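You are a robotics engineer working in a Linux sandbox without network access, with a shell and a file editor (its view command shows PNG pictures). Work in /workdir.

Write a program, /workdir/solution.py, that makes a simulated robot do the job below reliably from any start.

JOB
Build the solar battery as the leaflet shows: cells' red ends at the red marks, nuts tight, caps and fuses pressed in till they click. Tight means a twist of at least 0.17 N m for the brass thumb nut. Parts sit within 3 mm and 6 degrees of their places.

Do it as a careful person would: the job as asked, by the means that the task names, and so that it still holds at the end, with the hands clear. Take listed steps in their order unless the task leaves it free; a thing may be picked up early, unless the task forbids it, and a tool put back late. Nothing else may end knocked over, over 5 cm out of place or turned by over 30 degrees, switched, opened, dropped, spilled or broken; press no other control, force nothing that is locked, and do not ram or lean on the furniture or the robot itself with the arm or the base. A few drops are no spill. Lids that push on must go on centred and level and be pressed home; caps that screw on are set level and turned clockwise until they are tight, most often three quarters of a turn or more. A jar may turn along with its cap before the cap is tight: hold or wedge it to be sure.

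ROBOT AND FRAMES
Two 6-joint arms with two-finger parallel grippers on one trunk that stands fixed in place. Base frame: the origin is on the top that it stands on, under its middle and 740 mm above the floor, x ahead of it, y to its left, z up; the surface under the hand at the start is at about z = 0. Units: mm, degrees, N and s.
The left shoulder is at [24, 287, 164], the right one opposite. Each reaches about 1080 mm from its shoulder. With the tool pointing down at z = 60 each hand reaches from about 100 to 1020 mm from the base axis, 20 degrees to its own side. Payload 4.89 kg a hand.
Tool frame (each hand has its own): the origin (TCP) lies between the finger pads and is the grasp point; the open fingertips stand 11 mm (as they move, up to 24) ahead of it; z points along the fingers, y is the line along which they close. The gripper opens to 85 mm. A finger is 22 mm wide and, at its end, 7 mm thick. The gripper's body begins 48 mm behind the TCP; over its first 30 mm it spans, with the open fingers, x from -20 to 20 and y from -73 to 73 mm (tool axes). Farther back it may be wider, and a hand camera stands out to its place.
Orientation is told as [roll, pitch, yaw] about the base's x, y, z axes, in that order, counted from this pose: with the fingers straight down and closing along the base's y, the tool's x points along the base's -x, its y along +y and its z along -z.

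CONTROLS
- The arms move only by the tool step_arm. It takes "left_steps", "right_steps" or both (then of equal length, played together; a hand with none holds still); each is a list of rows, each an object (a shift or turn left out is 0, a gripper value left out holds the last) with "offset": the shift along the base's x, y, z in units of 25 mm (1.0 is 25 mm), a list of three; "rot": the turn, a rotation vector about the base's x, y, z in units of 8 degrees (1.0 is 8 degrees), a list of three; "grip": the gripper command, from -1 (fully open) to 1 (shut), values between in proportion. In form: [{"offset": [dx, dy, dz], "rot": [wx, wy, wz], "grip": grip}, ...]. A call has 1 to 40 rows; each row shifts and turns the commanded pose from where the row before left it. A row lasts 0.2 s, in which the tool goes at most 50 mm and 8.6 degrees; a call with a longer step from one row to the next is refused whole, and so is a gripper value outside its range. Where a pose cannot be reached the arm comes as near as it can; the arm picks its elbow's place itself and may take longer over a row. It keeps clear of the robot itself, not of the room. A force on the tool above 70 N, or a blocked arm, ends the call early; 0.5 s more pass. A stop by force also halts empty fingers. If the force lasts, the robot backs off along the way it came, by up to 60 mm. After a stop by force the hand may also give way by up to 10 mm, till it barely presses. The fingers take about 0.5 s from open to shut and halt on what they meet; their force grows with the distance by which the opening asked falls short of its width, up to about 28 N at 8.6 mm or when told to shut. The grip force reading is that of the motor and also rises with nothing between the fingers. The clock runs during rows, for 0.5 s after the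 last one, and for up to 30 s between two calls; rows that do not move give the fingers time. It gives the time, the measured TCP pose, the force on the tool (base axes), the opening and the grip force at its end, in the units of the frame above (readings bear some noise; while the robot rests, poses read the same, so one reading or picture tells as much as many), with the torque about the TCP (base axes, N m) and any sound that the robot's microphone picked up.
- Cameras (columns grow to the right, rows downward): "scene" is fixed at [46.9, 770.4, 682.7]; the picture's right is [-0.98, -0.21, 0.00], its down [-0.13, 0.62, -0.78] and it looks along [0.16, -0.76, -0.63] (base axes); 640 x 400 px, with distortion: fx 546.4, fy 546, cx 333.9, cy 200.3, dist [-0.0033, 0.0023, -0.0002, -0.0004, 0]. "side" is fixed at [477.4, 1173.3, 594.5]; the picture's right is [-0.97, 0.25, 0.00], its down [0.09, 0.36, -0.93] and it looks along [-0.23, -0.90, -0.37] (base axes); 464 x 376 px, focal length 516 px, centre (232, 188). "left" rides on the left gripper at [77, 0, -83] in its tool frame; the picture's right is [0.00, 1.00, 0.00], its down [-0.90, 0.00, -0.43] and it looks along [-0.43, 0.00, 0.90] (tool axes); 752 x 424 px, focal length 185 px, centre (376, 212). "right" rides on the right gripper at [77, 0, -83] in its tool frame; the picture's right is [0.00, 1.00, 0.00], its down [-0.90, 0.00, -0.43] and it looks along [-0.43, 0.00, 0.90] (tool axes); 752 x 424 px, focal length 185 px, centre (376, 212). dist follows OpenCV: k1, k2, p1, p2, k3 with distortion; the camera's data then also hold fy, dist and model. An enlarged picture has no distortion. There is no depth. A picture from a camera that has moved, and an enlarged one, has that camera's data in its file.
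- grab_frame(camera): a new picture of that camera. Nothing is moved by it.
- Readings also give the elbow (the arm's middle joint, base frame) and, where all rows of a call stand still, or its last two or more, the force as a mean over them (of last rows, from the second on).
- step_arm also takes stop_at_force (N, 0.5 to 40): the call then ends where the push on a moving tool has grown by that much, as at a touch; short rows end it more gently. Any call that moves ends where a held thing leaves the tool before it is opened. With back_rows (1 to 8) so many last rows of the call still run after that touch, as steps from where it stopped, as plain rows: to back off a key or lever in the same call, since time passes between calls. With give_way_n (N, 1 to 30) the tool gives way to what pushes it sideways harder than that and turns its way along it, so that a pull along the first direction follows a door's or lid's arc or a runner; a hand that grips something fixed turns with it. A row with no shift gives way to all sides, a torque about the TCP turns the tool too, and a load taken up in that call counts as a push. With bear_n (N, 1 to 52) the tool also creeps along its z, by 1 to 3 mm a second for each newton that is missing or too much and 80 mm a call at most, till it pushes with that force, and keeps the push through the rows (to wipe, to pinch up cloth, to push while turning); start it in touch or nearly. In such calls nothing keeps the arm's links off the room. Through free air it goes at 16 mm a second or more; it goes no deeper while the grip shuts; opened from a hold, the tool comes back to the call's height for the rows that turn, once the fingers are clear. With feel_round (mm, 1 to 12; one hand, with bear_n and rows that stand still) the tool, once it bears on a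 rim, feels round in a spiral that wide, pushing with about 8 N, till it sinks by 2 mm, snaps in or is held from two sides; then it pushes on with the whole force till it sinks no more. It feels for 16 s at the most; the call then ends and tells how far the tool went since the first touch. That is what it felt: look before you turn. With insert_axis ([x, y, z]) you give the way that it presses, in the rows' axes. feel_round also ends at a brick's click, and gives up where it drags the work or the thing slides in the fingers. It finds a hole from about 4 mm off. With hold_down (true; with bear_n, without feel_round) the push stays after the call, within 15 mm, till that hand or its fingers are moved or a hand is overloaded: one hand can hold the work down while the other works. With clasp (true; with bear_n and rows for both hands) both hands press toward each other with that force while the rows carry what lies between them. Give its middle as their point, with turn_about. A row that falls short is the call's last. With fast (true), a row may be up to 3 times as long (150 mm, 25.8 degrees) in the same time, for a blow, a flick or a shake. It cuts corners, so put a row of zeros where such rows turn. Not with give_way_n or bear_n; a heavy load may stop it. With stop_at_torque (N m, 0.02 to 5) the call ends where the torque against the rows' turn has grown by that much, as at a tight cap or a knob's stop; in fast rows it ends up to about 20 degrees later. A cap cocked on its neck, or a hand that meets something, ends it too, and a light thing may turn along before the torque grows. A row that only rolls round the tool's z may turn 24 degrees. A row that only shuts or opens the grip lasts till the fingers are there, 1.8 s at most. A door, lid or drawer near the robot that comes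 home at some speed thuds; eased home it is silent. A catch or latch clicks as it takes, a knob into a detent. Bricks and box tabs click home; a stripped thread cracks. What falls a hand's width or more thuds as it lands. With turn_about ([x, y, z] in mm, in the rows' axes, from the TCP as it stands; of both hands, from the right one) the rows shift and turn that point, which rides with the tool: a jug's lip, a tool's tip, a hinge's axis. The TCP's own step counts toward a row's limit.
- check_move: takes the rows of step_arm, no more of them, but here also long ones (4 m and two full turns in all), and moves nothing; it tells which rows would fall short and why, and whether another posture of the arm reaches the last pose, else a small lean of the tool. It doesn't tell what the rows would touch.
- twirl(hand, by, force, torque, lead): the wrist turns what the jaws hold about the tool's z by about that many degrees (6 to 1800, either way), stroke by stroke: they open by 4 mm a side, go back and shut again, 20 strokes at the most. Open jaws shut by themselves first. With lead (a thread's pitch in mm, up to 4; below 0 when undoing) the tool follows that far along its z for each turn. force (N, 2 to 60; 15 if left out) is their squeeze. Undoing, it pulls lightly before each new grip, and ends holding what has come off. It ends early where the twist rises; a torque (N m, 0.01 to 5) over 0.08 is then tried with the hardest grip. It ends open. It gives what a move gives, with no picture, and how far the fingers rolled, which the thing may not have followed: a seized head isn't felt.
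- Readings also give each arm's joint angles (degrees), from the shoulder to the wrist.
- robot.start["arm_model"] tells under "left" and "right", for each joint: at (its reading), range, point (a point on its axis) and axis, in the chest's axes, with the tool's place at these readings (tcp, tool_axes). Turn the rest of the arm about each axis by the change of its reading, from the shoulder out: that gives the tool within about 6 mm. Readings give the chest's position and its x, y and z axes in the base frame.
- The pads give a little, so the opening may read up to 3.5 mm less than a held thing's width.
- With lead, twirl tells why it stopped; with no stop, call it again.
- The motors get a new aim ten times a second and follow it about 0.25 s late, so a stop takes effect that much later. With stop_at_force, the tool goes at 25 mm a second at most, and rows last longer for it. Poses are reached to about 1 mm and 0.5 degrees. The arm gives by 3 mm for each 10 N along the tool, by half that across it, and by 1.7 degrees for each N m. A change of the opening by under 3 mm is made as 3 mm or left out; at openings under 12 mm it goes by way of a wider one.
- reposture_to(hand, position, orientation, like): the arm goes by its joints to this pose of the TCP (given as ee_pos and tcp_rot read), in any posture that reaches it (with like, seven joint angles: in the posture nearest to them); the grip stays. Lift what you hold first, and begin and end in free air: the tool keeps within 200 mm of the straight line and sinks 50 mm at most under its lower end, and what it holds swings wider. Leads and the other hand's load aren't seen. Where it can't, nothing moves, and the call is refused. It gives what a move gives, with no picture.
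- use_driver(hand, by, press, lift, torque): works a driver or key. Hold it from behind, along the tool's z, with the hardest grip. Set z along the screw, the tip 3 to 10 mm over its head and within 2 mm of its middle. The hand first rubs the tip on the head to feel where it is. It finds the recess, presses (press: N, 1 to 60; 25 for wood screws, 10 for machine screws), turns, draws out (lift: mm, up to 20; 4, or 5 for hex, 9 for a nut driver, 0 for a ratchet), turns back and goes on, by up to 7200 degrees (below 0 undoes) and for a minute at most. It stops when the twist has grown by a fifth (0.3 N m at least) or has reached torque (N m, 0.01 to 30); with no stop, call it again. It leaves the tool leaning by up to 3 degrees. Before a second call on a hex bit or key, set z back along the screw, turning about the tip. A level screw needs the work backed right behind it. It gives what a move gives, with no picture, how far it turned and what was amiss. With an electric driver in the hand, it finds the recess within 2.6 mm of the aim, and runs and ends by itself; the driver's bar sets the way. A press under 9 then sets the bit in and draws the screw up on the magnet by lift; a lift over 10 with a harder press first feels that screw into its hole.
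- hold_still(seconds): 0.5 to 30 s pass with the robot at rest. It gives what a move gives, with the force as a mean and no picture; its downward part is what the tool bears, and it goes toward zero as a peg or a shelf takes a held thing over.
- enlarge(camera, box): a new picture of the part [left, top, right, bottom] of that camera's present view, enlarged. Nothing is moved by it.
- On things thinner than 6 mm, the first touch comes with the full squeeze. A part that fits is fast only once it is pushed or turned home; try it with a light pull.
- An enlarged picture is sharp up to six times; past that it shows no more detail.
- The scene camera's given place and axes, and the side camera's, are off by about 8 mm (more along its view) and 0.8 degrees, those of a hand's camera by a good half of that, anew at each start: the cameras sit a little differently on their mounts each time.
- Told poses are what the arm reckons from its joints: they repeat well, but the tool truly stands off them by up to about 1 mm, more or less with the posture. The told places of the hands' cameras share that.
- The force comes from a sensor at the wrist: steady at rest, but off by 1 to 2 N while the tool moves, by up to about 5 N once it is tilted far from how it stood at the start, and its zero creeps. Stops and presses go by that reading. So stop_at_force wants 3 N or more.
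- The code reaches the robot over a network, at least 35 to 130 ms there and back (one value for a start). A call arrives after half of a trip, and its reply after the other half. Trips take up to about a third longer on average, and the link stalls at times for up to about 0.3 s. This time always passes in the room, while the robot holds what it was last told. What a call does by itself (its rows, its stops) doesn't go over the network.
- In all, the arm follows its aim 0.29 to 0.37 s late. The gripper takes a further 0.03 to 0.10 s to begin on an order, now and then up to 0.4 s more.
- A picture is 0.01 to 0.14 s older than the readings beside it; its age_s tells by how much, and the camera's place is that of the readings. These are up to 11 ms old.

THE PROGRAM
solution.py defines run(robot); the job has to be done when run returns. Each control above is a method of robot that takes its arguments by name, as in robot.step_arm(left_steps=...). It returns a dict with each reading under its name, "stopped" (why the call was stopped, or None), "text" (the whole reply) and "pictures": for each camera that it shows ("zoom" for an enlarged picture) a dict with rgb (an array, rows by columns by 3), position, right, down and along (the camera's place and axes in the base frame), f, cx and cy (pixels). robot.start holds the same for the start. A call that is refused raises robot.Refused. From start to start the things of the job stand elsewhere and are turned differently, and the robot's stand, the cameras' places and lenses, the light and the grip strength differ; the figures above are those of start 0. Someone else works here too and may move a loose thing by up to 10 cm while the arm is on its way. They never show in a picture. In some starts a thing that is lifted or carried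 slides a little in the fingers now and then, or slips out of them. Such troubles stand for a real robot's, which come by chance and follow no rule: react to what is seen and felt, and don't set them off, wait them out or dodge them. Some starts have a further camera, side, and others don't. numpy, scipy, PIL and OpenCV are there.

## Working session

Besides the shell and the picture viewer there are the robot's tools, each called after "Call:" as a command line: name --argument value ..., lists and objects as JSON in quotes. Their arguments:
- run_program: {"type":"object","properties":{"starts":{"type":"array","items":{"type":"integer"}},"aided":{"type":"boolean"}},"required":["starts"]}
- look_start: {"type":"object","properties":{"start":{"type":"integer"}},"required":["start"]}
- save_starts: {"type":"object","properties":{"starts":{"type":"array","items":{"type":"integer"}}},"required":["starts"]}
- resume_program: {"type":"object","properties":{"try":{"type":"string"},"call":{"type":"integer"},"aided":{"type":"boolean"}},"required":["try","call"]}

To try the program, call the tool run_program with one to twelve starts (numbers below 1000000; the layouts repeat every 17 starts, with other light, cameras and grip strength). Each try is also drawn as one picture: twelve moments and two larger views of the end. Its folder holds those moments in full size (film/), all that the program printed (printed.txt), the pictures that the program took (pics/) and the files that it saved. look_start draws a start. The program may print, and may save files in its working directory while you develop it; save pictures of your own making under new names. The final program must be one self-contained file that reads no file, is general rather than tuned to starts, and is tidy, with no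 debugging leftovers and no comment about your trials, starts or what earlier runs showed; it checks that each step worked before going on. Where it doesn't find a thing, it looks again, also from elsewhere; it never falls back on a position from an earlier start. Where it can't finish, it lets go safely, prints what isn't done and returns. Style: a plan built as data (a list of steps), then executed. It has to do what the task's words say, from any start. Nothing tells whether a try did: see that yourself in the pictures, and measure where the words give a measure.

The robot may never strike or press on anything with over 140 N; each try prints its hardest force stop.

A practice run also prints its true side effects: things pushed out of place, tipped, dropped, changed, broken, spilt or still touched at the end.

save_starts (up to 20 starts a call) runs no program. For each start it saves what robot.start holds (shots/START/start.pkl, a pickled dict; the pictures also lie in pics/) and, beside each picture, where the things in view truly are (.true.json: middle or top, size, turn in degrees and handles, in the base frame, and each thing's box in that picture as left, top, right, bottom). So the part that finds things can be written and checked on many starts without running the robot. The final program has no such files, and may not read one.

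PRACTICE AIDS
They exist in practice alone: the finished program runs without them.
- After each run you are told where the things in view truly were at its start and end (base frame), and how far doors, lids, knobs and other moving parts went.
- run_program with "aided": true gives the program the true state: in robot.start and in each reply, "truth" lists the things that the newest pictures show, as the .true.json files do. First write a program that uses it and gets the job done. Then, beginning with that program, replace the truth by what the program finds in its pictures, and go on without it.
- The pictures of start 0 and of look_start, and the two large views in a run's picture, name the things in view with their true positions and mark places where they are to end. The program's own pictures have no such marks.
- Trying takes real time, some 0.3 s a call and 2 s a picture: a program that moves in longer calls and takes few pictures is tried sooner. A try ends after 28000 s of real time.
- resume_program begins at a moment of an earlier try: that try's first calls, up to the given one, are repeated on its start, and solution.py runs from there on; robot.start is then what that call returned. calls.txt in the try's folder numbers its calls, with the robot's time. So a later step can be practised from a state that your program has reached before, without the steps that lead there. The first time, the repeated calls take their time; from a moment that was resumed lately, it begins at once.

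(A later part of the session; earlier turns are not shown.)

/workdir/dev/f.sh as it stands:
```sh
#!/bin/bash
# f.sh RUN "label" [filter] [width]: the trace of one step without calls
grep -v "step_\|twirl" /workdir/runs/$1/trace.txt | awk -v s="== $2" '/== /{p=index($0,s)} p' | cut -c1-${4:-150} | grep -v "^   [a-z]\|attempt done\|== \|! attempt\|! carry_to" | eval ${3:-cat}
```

```bash
cd /workdir; cat dev/src/60_job.py
```

```text
# ---------------------------------------------------------------- doing the job

class Job(Bench):
    """Carries out the steps of the plan."""
    ATTEMPTS = 14
    TIGHT = 0.25
    LOWEST_CARRY = 30

    def __init__(self, robot):
        super().__init__(robot)
        self.held, self.floor = None, self.LOWEST_CARRY

    @property
    def clicked(self):
        """Whether a click has been heard since the last part was picked up."""
        return any(arm.clicked for arm in self.arms)

    def install(self, step):
        """Tries until the step's part sits in its seat; tells whether it does."""
        self.floor = self.LOWEST_CARRY
        for _ in range(self.ATTEMPTS):
            try:
                if self.attempt(step):
                    return True
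            except Exception as trouble:
                print(f"{step.label}: {trouble}")
        return False

    def attempt(self, step):
        """Takes a part to the step's seat or, if it lies badly for that, to a better place; tells whether it is mounted."""
        fallen = self.put_back()
        if fallen:
            self.seek(step, fallen)
        if not any(thing.part is step.part for thing in self.loose):
            self.survey(step.part)
        candidates = [thing for thing in self.loose if thing.part is step.part]
        if not candidates:
            self.inspect(Thing(step.part, shift(z=40) @ self.base.pose), self.arms[self.surveys % 2], None, self.WIDE)
            return False
        several = sum(other.part is step.part for other in PLAN) > 1
        thing = max(candidates, key=lambda each: each.support - each.tilt / 300
                    + several * (self.on_base(each) - norm(each.centre - self.base.centre) / 700))
        self.room.mind(self.assembly + [Thing(step.part, self.seat(step))])
        rough = self.surroundings(thing).to_seat(thing, self.seat(step), self.arms)
        expected = thing.centre
        thing = self.inspect(thing, rough.arm, thing.pose @ rough.grip) if rough else self.inspect(thing)
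        if norm((thing.centre - expected)[:2]) > 25 and self.table.level(expected):
            self.loose = []
            raise Trouble(f"the {thing.part.name} has been moved, and maybe its tray")
        error = self.misfit(step, thing)
        if norm(error[:2]) < 2.5 and error[2] < step.let_go and norm(error[3:]) < 6:
            return self.complete(step, thing, rough.arm if rough else self.arms[0])
        carry = self.choose(step, thing)
        if carry is None:
            self.drag(thing)
            return False
        self.pick(thing, carry)
        if carry.staged:
            self.set_down(carry.target)
            return False
        self.insert(step, thing, carry)
        return self.complete(step, thing, carry.arm)

    def choose(self, step, thing):
        """A carry to the seat or else one to the table that leads on to the seat; None if no grip reaches the thing."""
        around, seat = self.surroundings(thing), self.seat(step)
        direct = around.to_seat(thing, seat, self.arms)
        if direct and direct.cost < 5:
            return direct
        options = [(direct.cost - 4, direct)] if direct else []
        spots = self.table.free_spots(thing, self.parts(thing), seat[:3, 3])
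        as_it_lies = shift(*-thing.centre[:2], -thing.corners[:, 2].min()) @ thing.pose
        for rest in [resting(thing.part, up) for up in thing.part.rests[:max(2, thing.rest)]] + [as_it_lies]:
            if rest is as_it_lies and (options or thing.on_edge and not self.on_base(thing)):
                break
            for carry in around.to_table(thing, rest, spots)[:5]:
                placed = Thing(thing.part, carry.target)
                onward = around.to_seat(placed, seat, self.arms)
                if onward or rest is as_it_lies or placed.rest < thing.rest:
                    options.append((carry.cost / 2 + (onward.cost if onward else CHANCE.uniform(20, 24)), carry))
        return min(options, key=lambda option: option[0])[1] if options else None

    def drag(self, thing):
        """Draws a thing out of a tight spot with shut fingers bearing on its top."""
        way = self.surroundings(thing).to_open(thing)
        if way is None:
            thing.support -= 0.2
            raise Trouble(f"the {thing.part.name} can't be reached")
        arm, tool, move = way
        self.travel(arm, tool, opening=0)
        self.descend(arm, shift(z=8) @ tool, 6)
        arm.lower(shift(z=-4) @ tool, 4, 1.5)
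        arm.shunned.append((tool, 1.5))
        arm.bear(7, 1)
        arm.bear(7, norm(move) / 15, move)
        thing.pose = shift(*move) @ thing.pose

    def pick(self, thing, carry):
        arm = carry.arm
        self.travel(arm, thing.pose @ carry.grip, opening=carry.opening)
        tool = thing.pose @ carry.grip
        clear = 15 + thing.corners[:, 2].max() - tip_height(tool, carry.opening)
        self.descend(arm, shift(z=clear) @ tool, 8)
        view, others = arm.picture(thing.corners), self.parts(thing)
        if hidden(inner_points(thing), arm, arm.pose, others + [view.hand]) < 0.4:
            fit([thing], [view], others, (2, 2, 0.2, 0.5, 0.5, 2), (2.5, 1.5), view.frame[:3, :3])
            if thing.support < min(0.25 + thing.part.radius / 150, SURE):
                raise Trouble(f"the {thing.part.name} has been moved")
        tool = thing.pose @ carry.grip
        self.descend(arm, tool, 6, slack=2)
        arm.grip(0)
        slip = step_between(inverse(carry.grip), inverse(arm.pose) @ thing.pose)
        carry.grip = inverse(moved(inverse(carry.grip), slip * [1, 0, 1, 0, 1, 0]))
        if not -3.5 < arm.width - carry.width < 2.5:
            arm.shunned.append((tool, 1.5))
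            arm.grip(carry.opening)
            raise Trouble(f"the jaws didn't get hold of the {thing.part.name}")
        self.held = (thing, carry, thing.pose)
        self.track_load()
        for each in self.arms:
            each.clicked = False

    def track_load(self):
        """Takes the held thing to be where the hand has it now."""
        thing, carry, _ = self.held
        thing.pose = carry.arm.pose @ inverse(carry.grip)
        carry.arm.load = apply(inverse(carry.arm.pose), edge_points(thing)[::3])

    def descend(self, arm, tool, force, slack=0.0):
        """Goes down to a pose where nothing should be in the way."""
        if tool[2, 3] < arm.aim[2, 3] and arm.lower(tool, force, 5) and arm.pose[2, 3] - tool[2, 3] > slack:
            arm.shunned.append((tool, 1.5))
            raise Trouble(f"the {arm.name} hand met something on its way down")

    def carry_to(self, target):
        """Takes the held thing to a pose or just above it: by a low way, unless something unseen has been met on one."""
        thing, carry, _ = self.held
        arm, around, tool = carry.arm, self.surroundings(thing), target @ carry.grip
        self.track_load()
        way = around.low_way(arm, tool, self.floor, self.table.back)
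        self.set_out(arm, [*way, tool])
        arrived = arm.follow(way[1:], 30, stop_at_force=10)
        self.track_load()
        if not arrived:
            self.floor = around.top
            raise Trouble(f"the {arm.name} hand met something on its way")
        if not carry.holds:
            raise Trouble(f"the {thing.part.name} slipped out")

    def release(self):
        _, carry, _ = self.held
        self.track_load()
        carry.arm.grip(carry.width + Surroundings.RELEASE)
        self.held, carry.arm.load = None, NO_LOAD

    def set_down(self, target):
        _, carry, _ = self.held
        self.carry_to(target)
        carry.arm.lower(shift(z=12) @ target @ carry.grip, 8, 5)
        carry.arm.lower(shift(z=-3) @ target @ carry.grip, 4, 1.5)
        self.release()

    def put_back(self):
        """Empties the hand, if it can by putting what it holds back where it came from; else gives the thing that it lost."""
        if not self.held:
            return None
        thing, carry, origin = self.held
        with contextlib.suppress(Trouble):
            if carry.holds:
                return self.set_down(origin)
        with contextlib.suppress(Trouble):
            if carry.holds:
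                carry.arm.lower(shift(z=-thing.corners[:, 2].min()) @ carry.arm.aim, 6, 5)
        self.release()
        return thing

    def seek(self, step, thing):
        """Looks for a fallen part in its seat and round where it fell; failing that, calls for a fresh survey."""
        fall = self.surroundings(thing).close_up(thing.centre).headroom(edge_points(thing))[0].min()
        thing.pose = shift(z=-fall) @ thing.pose
        with contextlib.suppress(Trouble):
            if norm(self.misfit(step, thing)[:2]) < 20:
                self.check(step, thing)
        try:
            self.inspect(thing)
        except Trouble:
            self.loose = []

    def line_up(self, step, thing, carry):
        """Looks at the held part over its seat; gives the tool's pose that would seat it."""
        arm, spin = carry.arm, pose(rotation=(inverse(self.seat(step)) @ carry.target)[:3, :3])
        above = shift(z=step.entry + Surroundings.CLEARANCE + step.aside / 7)
        places = [above @ shift(*side * step.aside * (carry.target @ carry.grip)[:3, 1]) @ carry.target for side in (1, -1)]
        costs = [self.room.strain(arm, (place @ carry.grip)[None])[0] + norm(place[:3, 3] - thing.centre) / 100
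                 + 2 * (apply(place, thing.part.corners)[:, 0].max() > self.table.back) for place in places]
        self.carry_to(places[np.argmin(costs)])
        seated = Thing(thing.part, carry.target)
        view = arm.picture(np.vstack([seated.corners, thing.corners]), 45 if thing.part.radius < 100 else 5)
        if not self.follow_base([view], thing):
            self.loose = []
            raise Trouble("the base has been moved")
        firm, slid = Thing(thing.part, thing.pose), Thing(thing.part, thing.pose)
        fit([firm], [view], self.parts(thing), (0.4, 0.2, 0.25, 0.2, 0.4, 0.2), (1.5, 1, 1), arm.pose[:3, :3])
        fit([slid], [view], self.parts(thing), (2, 0.2, 2, 0.3, 5, 0.3), (5, 3, 1.5, 1), arm.pose[:3, :3])
        best = slid if slid.support > firm.support + 0.12 else firm
        thing.pose, thing.support = best.pose, best.support
        if best.support < LIKELY:
            raise Trouble(f"the {thing.part.name} has slid in the fingers")
        carry.grip = inverse(thing.pose) @ arm.pose
        carry.target = self.seat(step) @ spin
        if step.aside:
            self.carry_to(above @ carry.target)
        return carry.target @ carry.grip

    def insert(self, step, thing, carry):
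        """Puts the held part into its seat, feeling round for it if need be, and lets go."""
        arm, weight = carry.arm, 8 if thing.part is CELL else 4
        hops = [radius * np.array([np.cos(spin), np.sin(spin)]) for radius, count in ((0, 1), (0.9, 6), (1.8, 9))
                for spin in np.linspace(0, 2 * np.pi, count, endpoint=False)]
        heights = []
        for some in (hops[:1], hops + hops[:1]):
            tool = self.line_up(step, thing, carry)
            self.descend(arm, shift(z=step.entry + 4) @ tool, 10, slack=4)
            for hop in some:
                arm.move([shift(*hop, step.entry + 4) @ tool], pace=8)
                arm.lower(shift(*hop, -1) @ tool, weight, 1.5)
                heights.append(arm.pose[2, 3] - tool[2, 3])
                rim, touch = np.median(heights), arm.pose[:2, 3]
                mouth = max((step.entry + step.let_go) / 2, step.entry - 4, rim - 2.5)
                if 1.5 < heights[-1] < (mouth if len(heights) < 3 else min(mouth, rim - 0.5)):
                    arm.bear(15, 2, give_way_n=3)
                skid = norm(arm.pose[:2, 3] - touch)
                if arm.pose[2, 3] - tool[2, 3] + skid / 2 < step.let_go + np.clip(rim - step.entry - 0.5, 0, 3):
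                    return self.release()
                arm.move([shift(z=4) @ arm.pose])
                if arm.reading("ft_force")[2] < -weight - 4:
                    return self.release()
        raise Trouble(f"the {thing.part.name} doesn't go in")

    def complete(self, step, thing, arm):
        """Tightens or presses the part as the step asks, and checks that it sits."""
        for _ in range(3):
            firm = {"tighten": self.tighten, "press": self.press}.get(step.finish, lambda *_: True)(step, thing, arm)
            error = self.check(step, thing, arm)
            if norm(error[:2]) > 2.5 or norm(error[3:]) > 10:
                break
            if firm and abs(error[2]) < 2 and norm(error[3:]) < 5:
                self.loose.remove(thing)
                self.mounted[step] = thing
                return True
            if not step.finish:
                self.press(step, thing, arm)
        raise Trouble(f"the {thing.part.name} doesn't sit right")

    def nearest_seat(self, step, thing):
        """The step's seat, turned as the thing is if its symmetry allows."""
        spins = self.seat(step) @ turns_of(step.part)
        return spins[np.argmax(spins[:, :3, 0] @ thing.pose[:3, 0])]

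    def misfit(self, step, thing):
        """The shift and turn by which the thing is off its seat."""
        return step_between(self.nearest_seat(step, thing), thing.pose) * [1, 1, 1, 1, 1, thing.part.symmetry < ROUND]

    def check(self, step, thing, arm=None):
        """Looks at a part that should be in its seat; gives how far it is from there."""
        views = self.look(thing, 45 if thing.part.radius < 100 else 5, arm)
        self.follow_base(views)
        others, seat = self.parts(thing), self.nearest_seat(step, thing)
        best = Thing(thing.part, seat)
        fit([best], views, others, (0.6, 0.6, 0.4, 0.05, 0.05, 1), (2, 1.5, 1))
        raised = [Thing(thing.part, shift(z=share * step.entry) @ seat) for share in (0.3, 0.65, 1)]
        for each in raised:
            fit([each], views, others, (3, 3, 3, 4, 4, 4))
        best = max([best] + [each for each in raised if each.support > best.support + 0.1], key=standing)
        if best.support < (LIKELY if step.finish else SURE):
            raise Trouble(f"the {thing.part.name} isn't in its seat")
        thing.pose, thing.support = best.pose, best.support
        return self.misfit(step, thing)

    def stand_over(self, point, arm, opening, turning):
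        """Brings a hand to just above a point; gives the arm and its pose with the fingertips at the point.

        turning: the hand must be upright and free to roll.
        """
        around = self.surroundings()
        tools = pokes(point, opening, (0,) if turning else (0, -15, 15))
        options = []
        for each in self.arms:
            costs = around.arm_cost(each, tools)
            rolls = each.posture(np.vstack([tools, each.aim[None]]))[0][:, 3]
            blocked = np.mean(np.isinf(costs[abs(rolls[:-1]) < 160])) * turning
            costs = costs + leans(tools) / 15 + abs(rolls[:-1] - rolls[-1]) / 200 + 2 * (each is not arm) + 20 * blocked
            options.append((costs.min(), each, tools[costs.argmin()]))
        cost, arm, tool = min(options, key=lambda option: option[0])
        if np.isinf(cost):
            raise Trouble("no hand can get there")
        self.travel(arm, tool, opening=opening)
        if turning:
            self.make_way(arm, tools)
        return arm, tool

    def press(self, step, thing, arm):
        """Presses the part down with shut fingers; tells whether it has clicked."""
        if not self.clicked:
            arm, tool = self.stand_over(self.seat(step)[:3, 3] * [1, 1, 0] + thing.corners[:, 2].max() * Z, arm, 0, False)
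            arm.lower(shift(z=-step.entry) @ tool, 5)
            for force in (30, 52) if step.finish else (15,):
                if not self.clicked:
                    arm.bear(force, 2.5)
            arm.move([shift(z=15) @ tool], pace=10)
        return self.clicked

    def tighten(self, step, thing, arm):
        """Runs the nut down its stud, with the fingertips staying above the busbar; tells whether it has come tight."""
        lowest = self.seat(step)[:3, 3] + 11.5 * Z
        spare = max(thing.corners[:, 2].max() - 6.5 - lowest[2], 0)
        arm, tool = self.stand_over(lowest, arm, 34, True)
        self.descend(arm, shift(z=spare) @ tool, 6, slack=2)
        for _ in range(4):
            if arm.twirl(self.TIGHT, lead=float(np.clip(spare / 3, 0.1, 1))):
                return True
            spare, roll = max(spare - 2.7, 0), step_between(np.eye(4), inverse(tool) @ arm.pose)[5]
            arm.move([shift(z=spare) @ tool @ turn(Z, roll)])
        return False

    def withdraw(self):
        """Empties the hands and takes them up and away from the work."""
        with contextlib.suppress(Trouble):
            self.put_back()
        for arm in self.arms:
            if not any(arm.is_at(stand) for stand in self.room.stands[arm]):
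                with contextlib.suppress(Trouble):
                    self.travel(arm, self.room.stands[arm][0], parking=True)


def run(robot):
    job = Job(robot)
    remaining = list(PLAN)
    while remaining and job.install(remaining[0]):
        remaining.pop(0)
    job.withdraw()
    print("Not done: " + ", ".join(step.label for step in remaining) if remaining else "The battery is built.")
```

```bash
cd /workdir; cat dev/src/*.py > solution.py; cd dev; ./f.sh 033_start161 "guard" cat 190 | head -120
```

```text
[c564 v128]   inspect guard(365.3,-425.6,39.2 t0 y-0 q0.81) -> guard(365.0,-425.4,37.9 t0 y-0 q0.85) cpu0.6
[c564 v128]   choose right cost 0.05  lean 0.04 0.11 open 32.00 to [343.1,-84.4,71.4] cpu0.1
[c570 v129]   picked guard(366.0,-425.5,38.1 t0 y0 q0.89) w 16.00
[c572 v129]   INJECT 31.47 282.29
[c574 v129]   ! line_up what was held has slipped out
[c575 v129]   seek guard(319.9,-233.1,159.2 t0 y-9 q0.89)
[c587 v133]   ! inspect the guard is not where it was
[c587 v133]   seek done 0
[c627 v145] survey cpu34 base(343.3,-84.6,50.6 t0 y171 q0.81) back 536.00 3 
[c633 v147]   inspect guard(315.7,-223.3,54.8 t6 y168 q0.64) -> guard(316.2,-223.9,52.9 t9 y168 q0.77) cpu1.0
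[c633 v147]   choose right cost 0.61  lean 8.54 0.00 open 32.00 to [343.3,-84.6,71.2] cpu0.1
[c639 v148]   picked guard(317.3,-223.7,52.9 t8 y168 q0.92) w 16.00
[c644 v149]   INJECT 23.61 153.79
[c646 v149]   ! line_up what was held has slipped out
[c647 v149]   seek guard(343.2,-91.9,158.0 t0 y171 q0.88)
[c653 v151]   ! check the guard isn't in its seat
[c665 v155]   ! inspect the guard is not where it was
[c665 v155]   seek done 0
[c705 v167] survey cpu41 base(343.3,-84.4,50.7 t0 y171 q0.83) back 536.00 3 
[c713 v169]   ! inspect the guard is not where it was
[c751 v181] survey cpu37 base(343.6,-84.0,50.6 t0 y171 q0.83) back 536.00 3 
[c757 v183]   ! inspect the guard is not where it was
[c797 v195] survey cpu33 base(342.9,-84.0,50.7 t0 y171 q0.83) back 536.00 3 
[c805 v197]   ! inspect the guard is not where it was
[c843 v209] survey cpu46 base(343.3,-84.1,50.7 t0 y171 q0.83) back 536.00 3 
[c849 v211]   ! inspect the guard is not where it was
[c889 v223] survey cpu47 base(343.4,-84.6,50.6 t0 y171 q0.83) back 536.00 3 
[c897 v225]   ! inspect the guard is not where it was
[c935 v237] survey cpu38 base(343.4,-84.3,50.7 t0 y171 q0.83) back 536.00 3 
[c941 v239]   ! inspect the guard is not where it was
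[c981 v251] survey cpu30 base(343.4,-84.0,50.6 t0 y171 q0.83) back 536.00 3 
[c989 v253]   ! inspect the guard is not where it was
[c1027 v265] survey cpu39 base(343.2,-84.2,50.6 t0 y171 q0.83) back 536.00 3 
[c1033 v267]   ! inspect the guard is not where it was
[c1073 v279] survey cpu40 base(343.3,-84.2,50.7 t0 y171 q0.83) back 536.00 3 
[c1088 v283]   ! inspect the guard is not where it was
[c1126 v295] survey cpu31 base(343.7,-84.4,50.6 t0 y171 q0.83) back 536.00 3 
[c1132 v297]   ! inspect the guard is not where it was
[c1172 v309] survey cpu31 base(343.2,-83.9,50.7 t0 y171 q0.83) back 536.00 3 
[c1180 v311]   ! inspect the guard is not where it was
[c1218 v323] survey cpu41 base(343.3,-84.2,50.7 t0 y171 q0.83) back 536.00 3 
[c1224 v325]   ! inspect the guard is not where it was
[c1224 v325] FAILED guard
[c1226 v325] real 4505 cpu 969 MB 248 robot 2651.70
```

```bash
cd /workdir; cat dev/src/50_bench.py dev/src/45_fallen.py
```

```text
# ---------------------------------------------------------------- knowing where things are

class Bench:
    """The arms and all that is known of the table; moves the cameras about to keep that knowledge fresh."""
    SURVEYS = ((0, 0), (120, 15), (-120, -15), (60, 30))
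    BEARINGS = (((-5, -12), (22, 12)), ((25, -15), (42, 15)))
    CLOSE, WIDE = 18, 130

    def __init__(self, robot):
        self.arms = [Arm(robot, "left"), Arm(robot, "right")]
        self.room = Room(robot, self.arms)
        self.span = (self.arms[1].pose[1, 3] - 100, min(self.arms[0].pose[1, 3] + 300, 680))
        self.base, self.table, self.surveys = None, None, 0
        self.loose, self.mounted = [], {}

    @property
    def assembly(self):
        return [self.base, *self.mounted.values()] if self.base else []

    def parts(self, *without):
        return [thing for thing in self.assembly + self.loose if thing not in without]

    def surroundings(self, *without):
        return Surroundings(self.room, self.parts(*without) + (self.table.fixtures if self.table else []))

    def travel(self, arm, tool, opening=None, parking=False):
        """Takes the empty hand up, and then over everything to the pose or to the clear height above it."""
        around = self.surroundings()
        risen, above = around.lifted(np.array([arm.aim, tool]))
        way = around.lifted(self.room.way(arm, risen, above))
        self.set_out(arm, [risen, *way, tool], parking)
        arm.move(way, opening=opening)

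    def set_out(self, arm, tools, parking=False):
        """Raises the hand to the first of the poses, and makes sure that the arm can go on through the others."""
        if tools[0][2, 3] > arm.aim[2, 3] + 1 and not arm.follow(tools[:1], 20) and arm.reply["stopped"]:
            raise Trouble(f"the {arm.name} hand is caught")
        if not parking:
            self.make_way(arm, tools)
        if not arm.reaches(tools[1:]):
            arm.shunned.append((tools[-1], np.inf))
            raise Trouble(f"the {arm.name} hand can't get there")

    def make_way(self, arm, tools):
        """Has the other arm stand aside for these poses of the arm."""
        other, stand = self.room.other(arm), self.room.stand_for(arm, tools)
        if not other.is_at(stand):
            self.travel(other, stand, parking=True)

    def sweep(self):
        """Pictures of the whole table; each sweep takes them from other places than the one before."""
        offset, yaw = self.SURVEYS[self.surveys % len(self.SURVEYS)]
        self.surveys += 1
        count = int(np.ceil((self.span[1] - self.span[0]) / 250)) + 1
        stations = np.clip(np.linspace(*self.span, count) + offset, *self.span)
        views = []
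        for arm in self.arms:
            mine = sorted((y for y in stations if (y - np.median(stations)) * arm.side > -10), key=lambda y: -arm.side * y)
            shots = [(shift(x, y, 335) @ turn(Z, yaw) @ turn(Y, tilt) @ TOOL_DOWN, edges)
                     for y in mine for x, tilt, edges in ((340, 10, (20, 310)), (440, 0, (270, 590)))]
            taken = []
            for tool, edges in shots:
                if np.isfinite(self.room.strain(arm, tool[None])[0]):
                    self.travel(arm, tool, opening=85)
                    taken.append(arm.picture([(x, tool[1, 3] + y, 0) for x in edges for y in (-215, 215)], 0))
            if arm.table_colour is None:
                arm.table_colour = table_colour([view.rgb for view in taken])
            views += taken
        return views

    def survey(self, sought):
        """Finds the base and all loose parts afresh."""
        views = self.sweep()
        self.find_base(views)
        for arm in self.arms[::-1]:
            if not arm.calibrated:
                self.table = Table(views)
                self.calibrate(arm)
        self.table.refresh(views)
        self.loose = list(filter(self.plausible, identify(FAMILIES, views, self.assembly, self.on_table, sought)))

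    def on_table(self, view, pixel):
        """The level on which a part seen at that pixel would lie; none beyond where parts can be."""
        point = view.on_level(pixel, 10)
        within = 40 < point[0] < self.table.back - 3 and abs(point[1] - self.base.centre[1]) < 620
        return {self.table.level(point)} if within else ()

    def on_base(self, thing):
        return (abs(apply(inverse(self.base.pose), thing.centre)) < BASE.corners.max(0))[:2].all()

    def plausible(self, thing):
        """Whether a find can be believed; among the many edges on the base, a plain patch of colour needs more proof."""
        plain = thing.part in CAPS and thing.tilt > 20 or thing.part in BUSBARS and thing.tilt > 150
        in_range = thing.centre[2] < 155 and thing.corners[:, 0].min() < self.table.back - 5
        return in_range and thing.weight > 20 and thing.support > 0.78 * (plain and self.on_base(thing))

    def find_base(self, views):
        """Finds the base, with what is mounted on it, wherever it stands in the views."""
        solids = [dataclasses.replace(solid, colour="any", centre=apply(step.seat, solid.centre))
                  for step in self.mounted for solid in step.part.solids]
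        built = Part("battery", BASE.solids + solids, BASE.spots) if solids else BASE
        groups = [[view for view in views if view.arm is arm] for arm in self.arms] + [[view] for view in views]
        found = [thing for group in groups for thing in search(built, group, [], lambda *_: (-6, 4))]
        if not found:
            raise Trouble("the base is not to be seen")
        self.base = self.base or Thing(BASE, np.eye(4))
        self.place_base(max(found, key=standing).pose)
        self.room.mind(self.assembly)

    def place_base(self, frame):
        """Takes the base, with what is mounted on it, to stand level on the table where a fit has put its top."""
        level = shift(*apply(frame, 84 * Z)[:2]) @ turn(Z, np.degrees(np.arctan2(frame[1, 0], frame[0, 0])))
        change, self.base.pose = level @ inverse(self.base.pose), level
        for thing in self.mounted.values():
            thing.pose = change @ thing.pose

    def calibrate(self, arm):
        """Looks at the base from six sides to learn how the camera sits on the hand."""
        around, plates = self.surroundings(), self.base.centre * [1, 1, 0] + 84 * Z
        tools = around.lifted(np.array([arm.viewpoint(plates, height, yaw, 8, aside) for yaw in range(0, 360, 30)
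                                        for height in (150, 270) for aside in (-25, 0, 25)]))
        tools = tools[self.room.strain(arm, tools) < 0.6]
        traits = np.c_[tools[:, :3, 3] / 100, 1.5 * tools[:, :2, 0]]
        chosen = [0]
        while len(chosen) < min(6, len(tools)):
            chosen.append(norm(traits[:, None] - traits[chosen]).min(1).argmax())
        if len(chosen) > 1:
            views = []
            for tool in sorted(tools[chosen], key=lambda each: arm.posture(each[None])[0][0, 3]):
                self.travel(arm, tool)
                views.append(arm.picture(self.base.corners, 5))
            arm.calibrated = calibrate(arm, views, self.base)
            if not arm.calibrated and self.surveys < 3:
                raise Trouble("the base has been moved")

    def look(self, thing, margin, handy=None, like=None):
        """Two pictures of the thing from places that see it unhindered, and not always from the same ones.

        handy: the arm that had best take them. like: a tool pose to stay near to.
        """
        around, others = self.surroundings(), self.parts(thing)
        height = max(240 - thing.centre[2], 150, 1.7 * thing.part.radius, 1.9 * margin)
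        options = []
        for arm, bearings in itertools.product(self.arms, self.BEARINGS):
            extra = 3 * (handy not in (arm, None)) + bearings[0][0] / 15
            if any(option[0] < extra + 1.5 for option in options):
                continue
            for yaw, tilt in itertools.product(range(0, 360, 30), (0, 20, -20)):
                tools = around.lifted(np.array([arm.viewpoint(thing.centre, height, yaw, *each, tilt) for each in bearings]))
                cost = self.room.strain(arm, tools).sum() + abs(tilt) / 30 + (tools[:, 2, 3].mean() - thing.centre[2]) / 100
                if np.isfinite(cost):
                    rolls = arm.posture(np.array([tools[1], arm.aim if like is None else like]))[0][:, 3]
                    cost += np.ptp(rolls) / 200 + 4 * sum(hidden(inner_points(thing), arm, tool, others) for tool in tools)
                    options.append((cost + extra + CHANCE.uniform(0, 0.25), arm, tools))
        if not options:
            raise Trouble(f"no camera gets near the {thing.part.name}")
        _, arm, tools = min(options, key=lambda option: option[0])
        views = []
        for tool in tools:
            self.travel(arm, tool, opening=85)
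            views.append(arm.picture(thing.corners, margin))
        return views

    def recognise(self, thing, views, margin):
        """What the views show of the thing's family within the margin round its place, other than the known parts."""
        known, reach, bottom = self.parts(), thing.part.radius + margin, thing.corners[:, 2].min()
        raised = {bottom} if bottom > 14 or self.on_base(thing) else set()

        def levels(view, pixel):
            near = norm(view.on_level(pixel, thing.centre[2]) - thing.centre) < reach
            return raised | {self.table.level(view.on_level(pixel, 10))} if near else ()

        def credible(each):
            confirms = thing.support > thing.part.proof and norm(each.centre - thing.centre) < 6
            needed = each.part.proof - 0.08 * confirms if margin == self.CLOSE else SURE
            needed = needed if each.part is thing.part else 0.6
            return each.support > needed and self.plausible(each) and not any(overlap(each, other) for other in self.loose)

        unmoved = Thing(thing.part, thing.pose)
        fit([unmoved], views, known, (3, 3, 3, 4, 4, 4), (4, 2.5, 1.5, 1))
        doubt(unmoved, views, known, raised | {self.table.level(thing.centre)})
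        found = identify([family for family in FAMILIES if thing.part in family], views, known, levels, thing.part, 12)
        found = list(filter(credible, contest(found, [unmoved])))
        if not any(each.part is thing.part and each.support > PLAIN for each in found):
            hunt = Hunt(thing.part, views, known + self.table.fixtures, thing.centre, reach)
            found = contest(found, sorted(filter(credible, hunt.finds()), key=standing)[-1:])
        return [straightened(righted(each, views), views, known) for each in found]

    def inspect(self, thing, handy=None, like=None, margin=CLOSE):
        """Looks closely at where a loose thing was seen, and round about if it has gone; gives it as it lies now."""
        widened = False
        for _ in range(6):
            views = self.look(thing, margin, handy, like)
            self.loose = [other for other in self.loose if other is not thing]
            found = self.recognise(thing, views, margin)
            self.loose += found
            alike, widened = [each for each in found if each.part is thing.part], widened or margin == self.WIDE
            if alike:
                expected, thing = thing.centre, max(alike, key=standing)
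                if margin == self.CLOSE and norm(thing.centre - expected) < self.CLOSE:
                    return thing
            elif widened:
                break
            margin = self.CLOSE if alike else self.WIDE
        raise Trouble(f"the {thing.part.name} is not where it was")

    def follow_base(self, views, *others):
        """Fits the base and what is mounted on it to the views."""
        others = self.loose + [thing for thing in others if thing not in self.loose]
        before = self.base.pose
        self.place_base(before)
        found = fit(self.assembly, views, others, (3, 3, 0.4, 0.1, 0.1, 2))
        if not found:
            self.place_base(before)
        return found

    def seat(self, step):
        """The step's seat, on the studs as they really stand."""
        seat = self.base.pose @ step.seat
        studs = [(apply(self.base.pose @ other.seat, stud), apply(thing.pose, stud))
                 for other, thing in self.mounted.items() if other.part is CELL for stud in ((0, 33, 85), (0, -33, 85))]
        studs += [(apply(self.base.pose, post),) * 2 for post in ((104, 33, 94), (-104, -33, 94))]
        studs = np.array([each for each in studs if norm((each[0] - seat[:3, 3])[:2]) < 30])
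        if not len(studs):
            return seat
        drawn, real = studs[:, 0] * [1, 1, 0], studs[:, 1] * [1, 1, 0]
        twist = np.degrees(np.cross(unit(drawn[0] - drawn[-1]), unit(real[0] - real[-1])))
        return moved(seat, np.r_[np.mean(real - drawn, 0), twist])


# ---------------------------------------------------------------- finding a part that lies askew

class Remainder:
    """A view in which what the known things hide, or account for, counts neither for nor against a colour."""

    def __init__(self, view, known):
        self.view, self.eye, self.project, self.contains = view, view.eye, view.project, view.contains
        pixels = 4.0 * np.moveaxis(np.mgrid[:view.size[1] // 4, :view.size[0] // 4][::-1], 0, -1)
        rays, tones = view.rays(pixels), view.tones(view.sample(pixels))
        hits = first_hits(known + [view.hand], view.eye, rays.reshape(-1, 3))
        depth, _, _, colour = (each.reshape(pixels.shape[:2]) for each in hits)
        height, explained = np.rint(np.minimum(depth, 9999) * rays[..., 2]), 0.9 * (colour == COLOUR_NUMBER["paper"])
        for number in np.unique(colour[colour >= COLOUR_NUMBER["grey"]]):
            expected = np.float32(cv2.dilate(np.uint8(colour == number), np.ones((3, 3))))
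            top = cv2.erode(np.uint8((colour == number) & (height == np.median(height[colour == number]))), np.ones((3, 3))) > 0
            if top.any():
                expected[top] = np.interp(abs(tones[top, 2] - np.median(tones[top, 2])), (0.05, 0.15), (1, 0))
            explained = np.maximum(explained, expected * likeness(tones, number))
        self.layers = np.float32(np.dstack([depth, explained]))

    def likeness_at(self, points, colour):
        layers = cv2.remap(self.layers, np.float32(self.project(points) / 4), None, cv2.INTER_NEAREST,
                           borderMode=cv2.BORDER_REPLICATE)
        shown = 0.3 + self.view.likeness_at(points, colour) * (0.7 - 0.47 * layers[..., 1])
        return np.where(self.contains(self.project(points)) & (norm(points - self.eye) < layers[..., 0] + 3), shown, 0.5)


class Hunt:
    """A search for a part that may lie at any angle, also on other things, within reach of a point."""
    ROUNDS = ((150, 16), (110, 14), (80, 12), (50, 10), (30, 8), (25, 7), (20, 6), (16, 5), (16, 4), (16, 3), (16, 2), (16, 2))
    BROOD = 12

    def __init__(self, part, views, known, point, reach):
        self.part, self.views, self.known = part, views, known
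        self.remainders = [Remainder(view, known) for view in views]
        self.relief = Relief(known, point - reach - 150, point + reach + 150, 2, (0, 4))
        self.rim = edge_points(Thing(part, np.eye(4)))[::5]
        places = point * [1, 1, 0] + CHANCE.uniform((-reach, -reach, 0), (reach, reach, 130), (300, 300, 3))
        self.places = {}
        for colour in skin(part):
            worth = sum(each.likeness_at(places, colour) for each in self.remainders)
            self.places[colour] = places.reshape(-1, 3)[np.argsort(-worth.ravel())[:300]]

    def scatter(self, up, askew, count=1000):
        """Poses with that axis up, or more or less so, that put each of the part's colours where the views show it."""
        batches = []
        for colour, (points, _) in skin(self.part).items():
            angles = CHANCE.normal(0, 22 * askew, (count, 3))
            angles[:, 2] = CHANCE.uniform(0, 360, count)
            poses = np.tile(resting(self.part, up), (count, 1, 1))
            poses[:, :3, :3] = Rotation.from_euler("xyz", angles, degrees=True).as_matrix() @ poses[:, :3, :3]
            spots = (poses[:, :3, :3] @ CHANCE.choice(points, count)[..., None])[..., 0]
            poses[:, :3, 3] = CHANCE.choice(self.places[colour], count) - spots
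            batches.append(poses)
        return np.vstack(batches)

    def rate(self, poses, askew):
        """Sets the poses down on what is under them, with some play if they are askew, and gives their merits."""
        points = apply_each(poses, self.rim)
        exact, rough = self.relief.headroom(points).min(-1)
        poses[:, 2, 3] -= np.minimum(points[..., 2].min(1) + 1, np.maximum(rough - 12, 0)) if askew else exact
        return colour_merit(self.part, poses, self.remainders)[0]

    def ranked(self, poses, merit):
        """The poses, the best first; the best at each place counts double, so that no place crowds out the others."""
        order = np.argsort(-merit)
        places = apply_each(poses[order], self.part.centre[None])[:, 0] // (2 * self.part.radius)
        leads = np.isin(np.arange(len(order)), np.unique(places, axis=0, return_index=True)[1])
        return poses[order[np.argsort(-merit[order] * (1 + leads))]]

    def shaken(self, poses, size, askew):
        """The poses, each turned by about that many degrees and shifted to match."""
        steps = CHANCE.normal(0, size, (len(poses), 6)) * np.r_[[0.1 + self.part.radius / 100] * 3, askew, askew, 1]
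        return nudged(self.part, poses, steps * (CHANCE.random(steps.shape) < 0.6))

    def best_poses(self, up, askew):
        """The best few poses that scattered ones lead to, in rounds of ever smaller steps by ever fewer of them."""
        poses = self.scatter(up, askew)
        merit = self.rate(poses, askew)
        for count, size in self.ROUNDS:
            parents = self.ranked(poses, merit)[:count]
            poses = np.vstack([parents, self.shaken(np.tile(parents, (self.BROOD, 1, 1)), size, askew)])
            merit = self.rate(poses, askew)
            best = count * merit.reshape(-1, count).argmax(0) + np.arange(count)
            poses, merit = poses[best], merit[best]
        return distinct(self.part, self.ranked(poses, merit)[:np.sum(merit > 0)])[:5]

    def fitted(self, frame, askew):
        thing = Thing(self.part, frame)
        views = best_views(inner_points(thing), self.views, self.known)
        fit([thing], views, self.known, (6, 6, 6, 12, 12, 12) if askew else (6, 6, 2, 0.5, 0.5, 12), (3 + self.part.radius / 12, 4, 2.5, 2, 1.5, 1))
        gap = np.clip(self.relief.headroom(edge_points(thing))[0].min(), 0, 10)
        doubt(thing, self.remainders, self.known, [max(thing.corners[:, 2].min() - gap, 0)])
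        return thing

    def finds(self):
        """The things that the search comes up with, fitted to the views' edges; the best are shaken and fitted again."""
        things = [self.fitted(each, askew) for up in self.part.rests for askew in (0, 1) for each in self.best_poses(up, askew)]
        for count, size in ((4, 16), (3, 12), (2, 8)) if things else ():
            best = distinct(self.part, [thing.pose for thing in sorted(things, key=standing, reverse=True)])[:count]
            things += [self.fitted(each, 1) for each in self.shaken(np.array(best * 4), size, 1)]
        return [thing for thing in things if thing.weight > 35]
```

```bash
cd /workdir/dev; awk '/c705 v167/,/c757 v183/' ../runs/033_start161/trace.txt | grep -v "step_\|twirl" | cut -c1-200 | head -60; ls ../runs/033_start161 | head -20; cat t48.py | head -30
```

```text
[c705 v167] survey cpu41 base(343.3,-84.4,50.7 t0 y171 q0.83) back 536.00 3 
   orange busbar(324.8,335.0,12.7 t0 y-0 q0.83)
   orange busbar(325.1,154.7,11.2 t0 y-0 q0.81)
   red busbar(313.7,216.2,12.0 t0 y55 q0.80)
   yellow fuse(492.2,-261.6,22.9 t5 y91 q0.86)
   thumb nut(194.6,129.5,8.2 t0 y1 q0.82)
   thumb nut(292.6,-260.1,14.2 t0 y15 q0.83)
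   thumb nut(241.2,-257.1,14.0 t0 y-10 q0.82)
   green fuse(449.1,-261.6,22.8 t0 y90 q0.75)
   thumb nut(239.8,274.9,15.2 t0 y17 q0.80)
   thumb nut(239.8,215.1,14.9 t0 y15 q0.79)
   red cap(344.4,-260.2,15.0 t0 y-25 q0.87)
   thumb nut(113.4,301.1,9.1 t0 y12 q0.80)
[c713 v169]   ! inspect the guard is not where it was
[c713 v169]   ! attempt the guard is not where it was
[c713 v169] == guard
[c751 v181] survey cpu37 base(343.6,-84.0,50.6 t0 y171 q0.83) back 536.00 3 
   red busbar(314.1,215.7,10.4 t0 y55 q0.79)
   orange busbar(325.8,155.0,11.0 t0 y-0 q0.81)
   orange busbar(324.8,335.0,12.0 t0 y0 q0.81)
   thumb nut(292.3,-260.1,13.6 t0 y15 q0.82)
   thumb nut(240.4,214.9,13.7 t0 y38 q0.79)
   thumb nut(194.5,129.5,8.8 t0 y-17 q0.89)
   thumb nut(113.1,301.6,8.1 t0 y3 q0.86)
   thumb nut(241.3,-256.8,14.2 t0 y33 q0.80)
   thumb nut(239.6,274.9,14.8 t0 y35 q0.83)
   green fuse(449.4,-261.4,23.0 t0 y90 q0.67)
   red cap(344.7,-260.2,14.2 t0 y12 q0.89)
   yellow fuse(491.6,-261.3,22.6 t0 y91 q0.59)
[c757 v183]   ! inspect the guard is not where it was
calls.txt
film
film.png
pics
printed.txt
solution.py
trace.pkl
trace.txt
from tr import *
ims=[]
for a in sys.argv[3:]:
    n,i=a.split(':'); R=Run(n); v=R.view(int(i)); ims.append(gam(v.rgb))
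mont(ims,int(sys.argv[1]),'/workdir/view/m.png',float(sys.argv[2]),sys.argv[3:])
```

```bash
cd /workdir/dev; python3 t48.py 3 0.6 033_start161:153 033_start161:154 033_start161:160 033_start161:161 033_start161:163 033_start161:164
```

```text
(no output)
```

View /workdir/view/m.png

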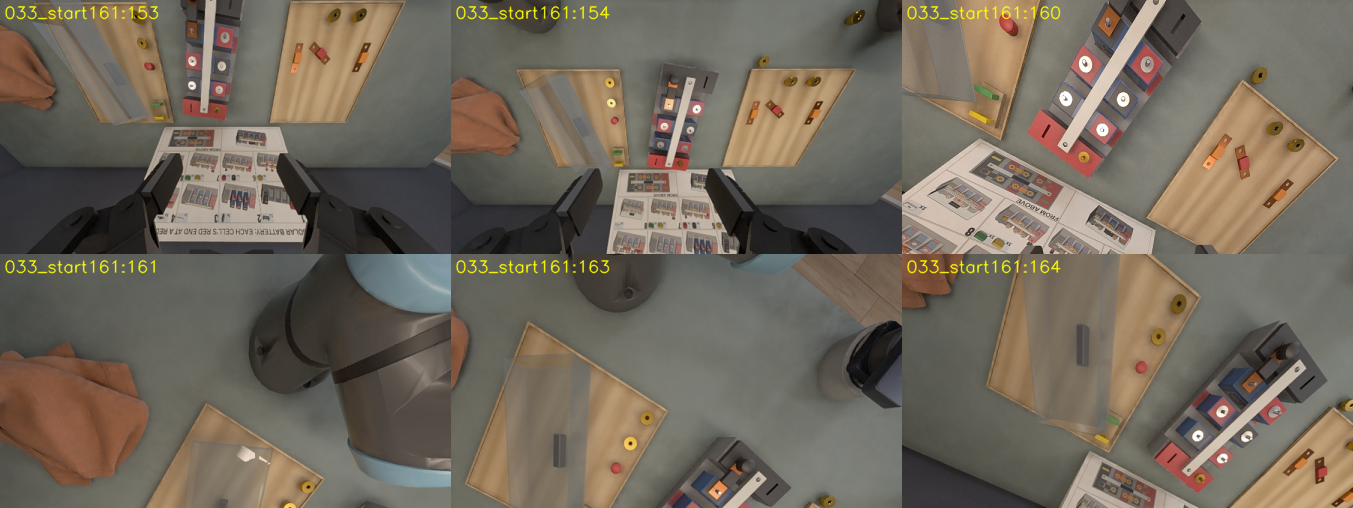

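```bash
cd /workdir; cat dev/src/00_head.py dev/src/10_parts.py
```

```text
"""Builds the solar battery: cells, clamp bar, busbars, thumb nuts, caps, fuses and guard.

Lengths are in mm, angles in degrees, poses are 4 x 4 matrices in the robot's base frame.
Parts are found by fitting solid models to the pictures of the two hand cameras.
"""
import contextlib
import dataclasses
import functools
import itertools
from dataclasses import dataclass

import cv2
import numpy as np
from scipy.ndimage import maximum_filter1d
from scipy.spatial.transform import Rotation

X, Y, Z = np.eye(3)
TOOL_DOWN = np.diag([-1.0, 1.0, -1.0, 1.0])
CHANCE = np.random.default_rng(0)


class Trouble(Exception):
    """An attempt went wrong in a way that a fresh look and another attempt may mend."""


# ---------------------------------------------------------------- geometry

def pose(position=(0, 0, 0), rotation=None):
    result = np.eye(4)
    result[:3, 3] = position
    if rotation is not None:
        result[:3, :3] = rotation
    return result


def shift(x=0.0, y=0.0, z=0.0):
    return pose((x, y, z))


def turn(axis, degrees):
    return pose(rotation=cv2.Rodrigues(np.radians(degrees) * np.asarray(axis, float))[0])


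def inverse(frame):
    return pose(-frame[:3, 3] @ frame[:3, :3], frame[:3, :3].T)


def apply(frame, points):
    return np.asarray(points, float) @ frame[:3, :3].T + frame[:3, 3]


def apply_each(frames, points):
    return points @ np.swapaxes(frames[:, :3, :3], 1, 2) + frames[:, None, :3, 3]


def moved(frame, step):
    """The frame shifted by step[:3] and turned about its own origin by the rotation vector step[3:]."""
    return pose(frame[:3, 3] + step[:3], turn(step[3:], 1)[:3, :3] @ frame[:3, :3])


def step_between(start, end):
    rotation = Rotation.from_matrix(end[:3, :3] @ start[:3, :3].T)
    return np.r_[end[:3, 3] - start[:3, 3], rotation.as_rotvec(degrees=True)]


def norm(vectors):
    return np.linalg.norm(vectors, axis=-1)


def unit(vectors):
    return vectors / np.maximum(norm(vectors), 1e-9)[..., None]


def angle_between(a, b):
    return np.degrees(np.arccos(np.clip(np.sum(unit(a) * unit(b), axis=-1), -1, 1)))

# ---------------------------------------------------------------- the parts

@dataclass
class Solid:
    """A box, or an upright cylinder, of one colour. bevel: the radius to which its edges are rounded."""
    colour: str
    centre: np.ndarray
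    half: np.ndarray
    round: bool = False
    bevel: float = 0.0

    @property
    def corners(self):
        if self.round:
            spin = np.radians(np.arange(0, 360, 30))
            outline = np.c_[np.cos(spin), np.sin(spin)]
        else:
            outline = np.array([(1, 1), (1, -1), (-1, -1), (-1, 1)])
        return self.centre + self.half * np.array([(x, y, z) for x, y in outline for z in (-1, 1)])


def box(colour, size, x=0, y=0, bottom=0, bevel=0):
    return Solid(colour, np.array([x, y, bottom + size[2] / 2]), np.array(size) / 2, False, bevel)


def disc(colour, diameter, height, x=0, y=0, bottom=0):
    return Solid(colour, np.array([x, y, bottom + height / 2]), np.array([diameter, diameter, height]) / 2, True)


@dataclass
class Pinch:
    """Two opposite faces by which a part can be held: those of this box across this axis. risk: a cost for a poor hold."""
    faces: Solid
    axis: int
    risk: float = 0.0


@dataclass(eq=False)
class Part:
    """A kind of part, upright in its own frame.

    spots: patches of colour that give it away in a picture, each with its middle.
    symmetry: how many turns about z leave it looking the same.
    rests: the part's axes that may point up when it lies loose, the handier ones first.
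    proof: the share of its edges that a close look must bear out; the plainer its shape, the more.
    """
    name: str
    solids: list
    spots: list = ()
    symmetry: int = 1
    rests: tuple = (Z,)
    pinches: tuple = ()
    proof: float = 0.48

    def __post_init__(self):
        self.corners = np.vstack([solid.corners for solid in self.solids])
        self.centre = (self.corners.min(0) + self.corners.max(0)) / 2
        self.radius = norm(self.corners - self.centre).max()


@dataclass(eq=False)
class Thing:
    """A part in its place. support: the share of its edges that the last pictures bore out; weight: how many they were."""
    part: Part
    pose: np.ndarray
    support: float = 0.0
    weight: float = 0.0

    @property
    def tilt(self):
        return angle_between(self.pose[:3, 2], Z)

    @property
    def rest(self):
        """The number of the part's rest that comes nearest to how it lies."""
        return np.argmax((self.pose[2, :3] @ turns_of(self.part)[:, :3, :3] @ np.transpose(self.part.rests)).max(0))

    @property
    def on_edge(self):
        """Whether it stands on a side so narrow that a light push tips it over."""
        return abs(self.tilt - 90) < 15 and np.ptp(self.corners[:, 2]) > 1.6 * np.ptp(self.part.corners[:, 2])

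    @property
    def centre(self):
        return apply(self.pose, self.part.centre)

    @property
    def corners(self):
        return apply(self.pose, self.part.corners)


@functools.lru_cache(None)
def turns_of(part):
    """The turns that leave the part looking the same."""
    return np.array([turn(Z, spin) for spin in np.arange(0, 360, 360 / part.symmetry)])


PAINT = 0.1
ROUND = 24


def end_block(colour, sign):
    x = 109 * sign
    return [box(colour, (42, 116, 12), x, 0, 72), box("grey", (46, 124, 36), 111 * sign, 0, 36),
            disc("brass", 18, 4, 104 * sign, 33 * sign, 84), disc("brass", 5.8, 13.3, 104 * sign, 33 * sign, 88),
            disc("any", 5, 11, 104 * sign, 0, 84), box("black", (23, 3.7, PAINT), x, -36 * sign, 84)]


def terminal(colour, sign):
    return [box(colour, (31, 32.5, 0.8), 0, 32.2 * sign, 75.2), disc("steel", 18, 3, 0, 33 * sign, 76),
            disc("any", 5.8, 11.3, 0, 33 * sign, 79)]


def busbar(colour):
    sleeve, strip = box(colour, (24, 19, 9), bottom=1, bevel=2), box("copper", (70, 18, 2.5))
    holes = [disc("any", 7.2, PAINT, x, 0, z) for x in (-26, 26) for z in (2.5, -PAINT)]
    return Part(f"{colour} busbar", [sleeve, strip] + holes,
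                [(colour, (0, 0, 6)), ("copper", (23, 0, 1))], 2, (Z, Y, -Z),
                (Pinch(sleeve, 1), Pinch(box(colour, (24, 19, 10)), 2), Pinch(strip, 0)))


def cap(colour):
    body, bore = disc(colour, 20, 17.5), disc("any", 7, PAINT, bottom=-PAINT)
    return Part(f"{colour} cap", [body, bore], [(colour, (0, 0, 10))], ROUND, (Z, Y, -Z),
                (Pinch(body, 0), Pinch(box(colour, (16, 16, 19.5)), 2, 1)), 0.59)


def fuse(colour):
    body = box(colour, (28, 9, 22), bevel=1.7)
    blade = [box("steel", (22, 3, 7.5), bottom=-7.5), box("steel", (19, 1, 3.5), bottom=-11)]
    return Part(f"{colour} fuse", [body] + blade, [(colour, (0, 0, 11))], 2, (Y, X, Z, -Z),
                (Pinch(body, 1), Pinch(body, 0), Pinch(box(colour, (19, 4, 33), bottom=-11), 2, 6)))


BASE = Part("base", end_block("red", -1) + end_block("black", 1) + [box("grey", (268, 124, 36))]
            + [box("any", (35.2, 101.2, PAINT), x, 0, 36) for x in (-52, 0, 52)]
            + [box("red", (34, 11.4, PAINT), x, y, 36) for x, y in ((-52, -56.3), (0, 56.3), (52, -56.3))],
            [("red", (-109, 0, 84))])
CELL_CASE = box("blue", (34, 100, 75.2), bevel=2)
CELL_LABELS = box("grey", (34 + 2 * PAINT, 70, 36), bottom=29)
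CELL = Part("cell", [CELL_CASE, CELL_LABELS] + terminal("red", -1) + terminal("black", 1),
            [("red", (0, -32, 76)), ("blue", (0, 0, 38))], 1, (Z, Y, -Y, X, -X),
            (Pinch(box("blue", (34, 60, 40), bottom=36), 0), Pinch(box("blue", (34, 30, 76)), 2)))
BAR = Part("clamp bar", [box("any", (226, 18, 10 - PAINT)), box("white", (226, 18, PAINT), bottom=10 - PAINT)]
           + [box("white", (226, PAINT, 10), 0, 9)] + [disc("any", 6.6, PAINT, x, 0, 10) for x in (-104, 104)],
           [("white", (0, 0, 10))], 2, (Z, Y),
           [Pinch(box("any", (30, 18, 10), x), axis) for axis in (1, 2) for x in (0, -50, 50, -85, 85)], 0.58)
NUT_HEAD, NUT_COLLAR = disc("brass", 23.2, 8.5, bottom=9.5), disc("brass", 13, 9.5)
NUT = Part("thumb nut", [NUT_HEAD, NUT_COLLAR] + [disc("any", 7, PAINT, bottom=z) for z in (18, -PAINT)],
           [("brass", (0, 0, 12))], ROUND, (Z, Y, -Z),
           (Pinch(NUT_HEAD, 0), Pinch(NUT_COLLAR, 0), Pinch(box("brass", (11, 11, 18)), 2, 2)), 0.59)
GUARD_HANDLE = box("black", (60, 16, 19), bottom=50, bevel=2.5)
GUARD = Part("guard", [GUARD_HANDLE, box("clear", (268, 124, 50))], [("black", (0, 0, 60))], 2, (Z,),
             (Pinch(GUARD_HANDLE, 1),))
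BUSBARS = RED_BUSBAR, ORANGE_BUSBAR, BLACK_BUSBAR = busbar("red"), busbar("orange"), busbar("black")
CAPS = RED_CAP, BLACK_CAP = cap("red"), cap("black")
GREEN_FUSE, YELLOW_FUSE = fuse("green"), fuse("yellow")
FAMILIES = ((GUARD, BAR, CELL), BUSBARS, (NUT, *CAPS, GREEN_FUSE, YELLOW_FUSE))


def fingertip(opening):
    """How far ahead of the TCP the fingertips stand."""
    return np.sqrt(57.5 ** 2 - (opening / 2 - 5.6) ** 2) - 33


@functools.lru_cache(None)
def gripper(opening):
    tip, gap = fingertip(opening), opening / 2
    solids = [box("any", (40, 126 + opening / 4, 36), 0, 0, -84), disc("any", 80, 70, 0, 0, -150),
              box("any", (26, 34, 46), -44, 0, -124), box("any", (50, 46, 54), 75, 0, -122)]
    for sign in (-1, 1):
        solids += [box("any", (22, 7, 37), 0, sign * (gap + 3.5), tip - 37),
                   box("any", (15, 6, 30.5), 0, sign * (gap + 10), tip - 37),
                   box("any", (28, 14, 15), 0, sign * (gap + 14), tip - 37),
                   box("any", (40, 33, 24), 0, sign * (gap + 15.5), tip - 57),
                   box("any", (40, 30, 20), 0, sign * (39 + opening / 4), -54)]
    return Part("gripper", solids)


# ---------------------------------------------------------------- the plan

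@dataclass(eq=False)
class Step:
    """A part and its seat in the base's frame.

    entry: how far above its seat the part first meets the base. let_go: the height under which it has surely gone in.
    finish: what is done to it then. aside: how far to the side the part is held, for the camera to see its seat.
    """
    label: str
    part: Part
    seat: np.ndarray
    entry: float
    let_go: float = 5.0
    finish: str = ""
    aside: float = 0.0


PLAN = [
    Step("first cell", CELL, shift(-52, 0, 9), 27),
    Step("middle cell", CELL, shift(0, 0, 9) @ turn(Z, 180), 27),
    Step("last cell", CELL, shift(52, 0, 9), 27),
    Step("clamp bar", BAR, shift(0, 0, 84), 11),
    Step("red busbar", RED_BUSBAR, shift(-78, -33, 88), 14),
    Step("first orange busbar", ORANGE_BUSBAR, shift(-26, 33, 88), 12),
    Step("second orange busbar", ORANGE_BUSBAR, shift(26, -33, 88), 12),
    Step("black busbar", BLACK_BUSBAR, shift(78, 33, 88), 14),
    *[Step(f"nut {number + 1}", NUT, shift(x, y, 90.3), 9.7, 7.2, "tighten")
      for number, (x, y) in enumerate(itertools.product((-52, 0, 52), (-33, 33)))],
    Step("red cap", RED_CAP, shift(-104, -33, 91.2), 10.8, 5, "press"),
    Step("black cap", BLACK_CAP, shift(104, 33, 91.2), 10.8, 5, "press"),
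    Step("green fuse", GREEN_FUSE, shift(-109, 36, 84), 12, 8, "press"),
    Step("yellow fuse", YELLOW_FUSE, shift(109, -36, 84), 12, 8, "press"),
    Step("guard", GUARD, shift(0, 0, 71.2), 13, 3, aside=150),
]
```

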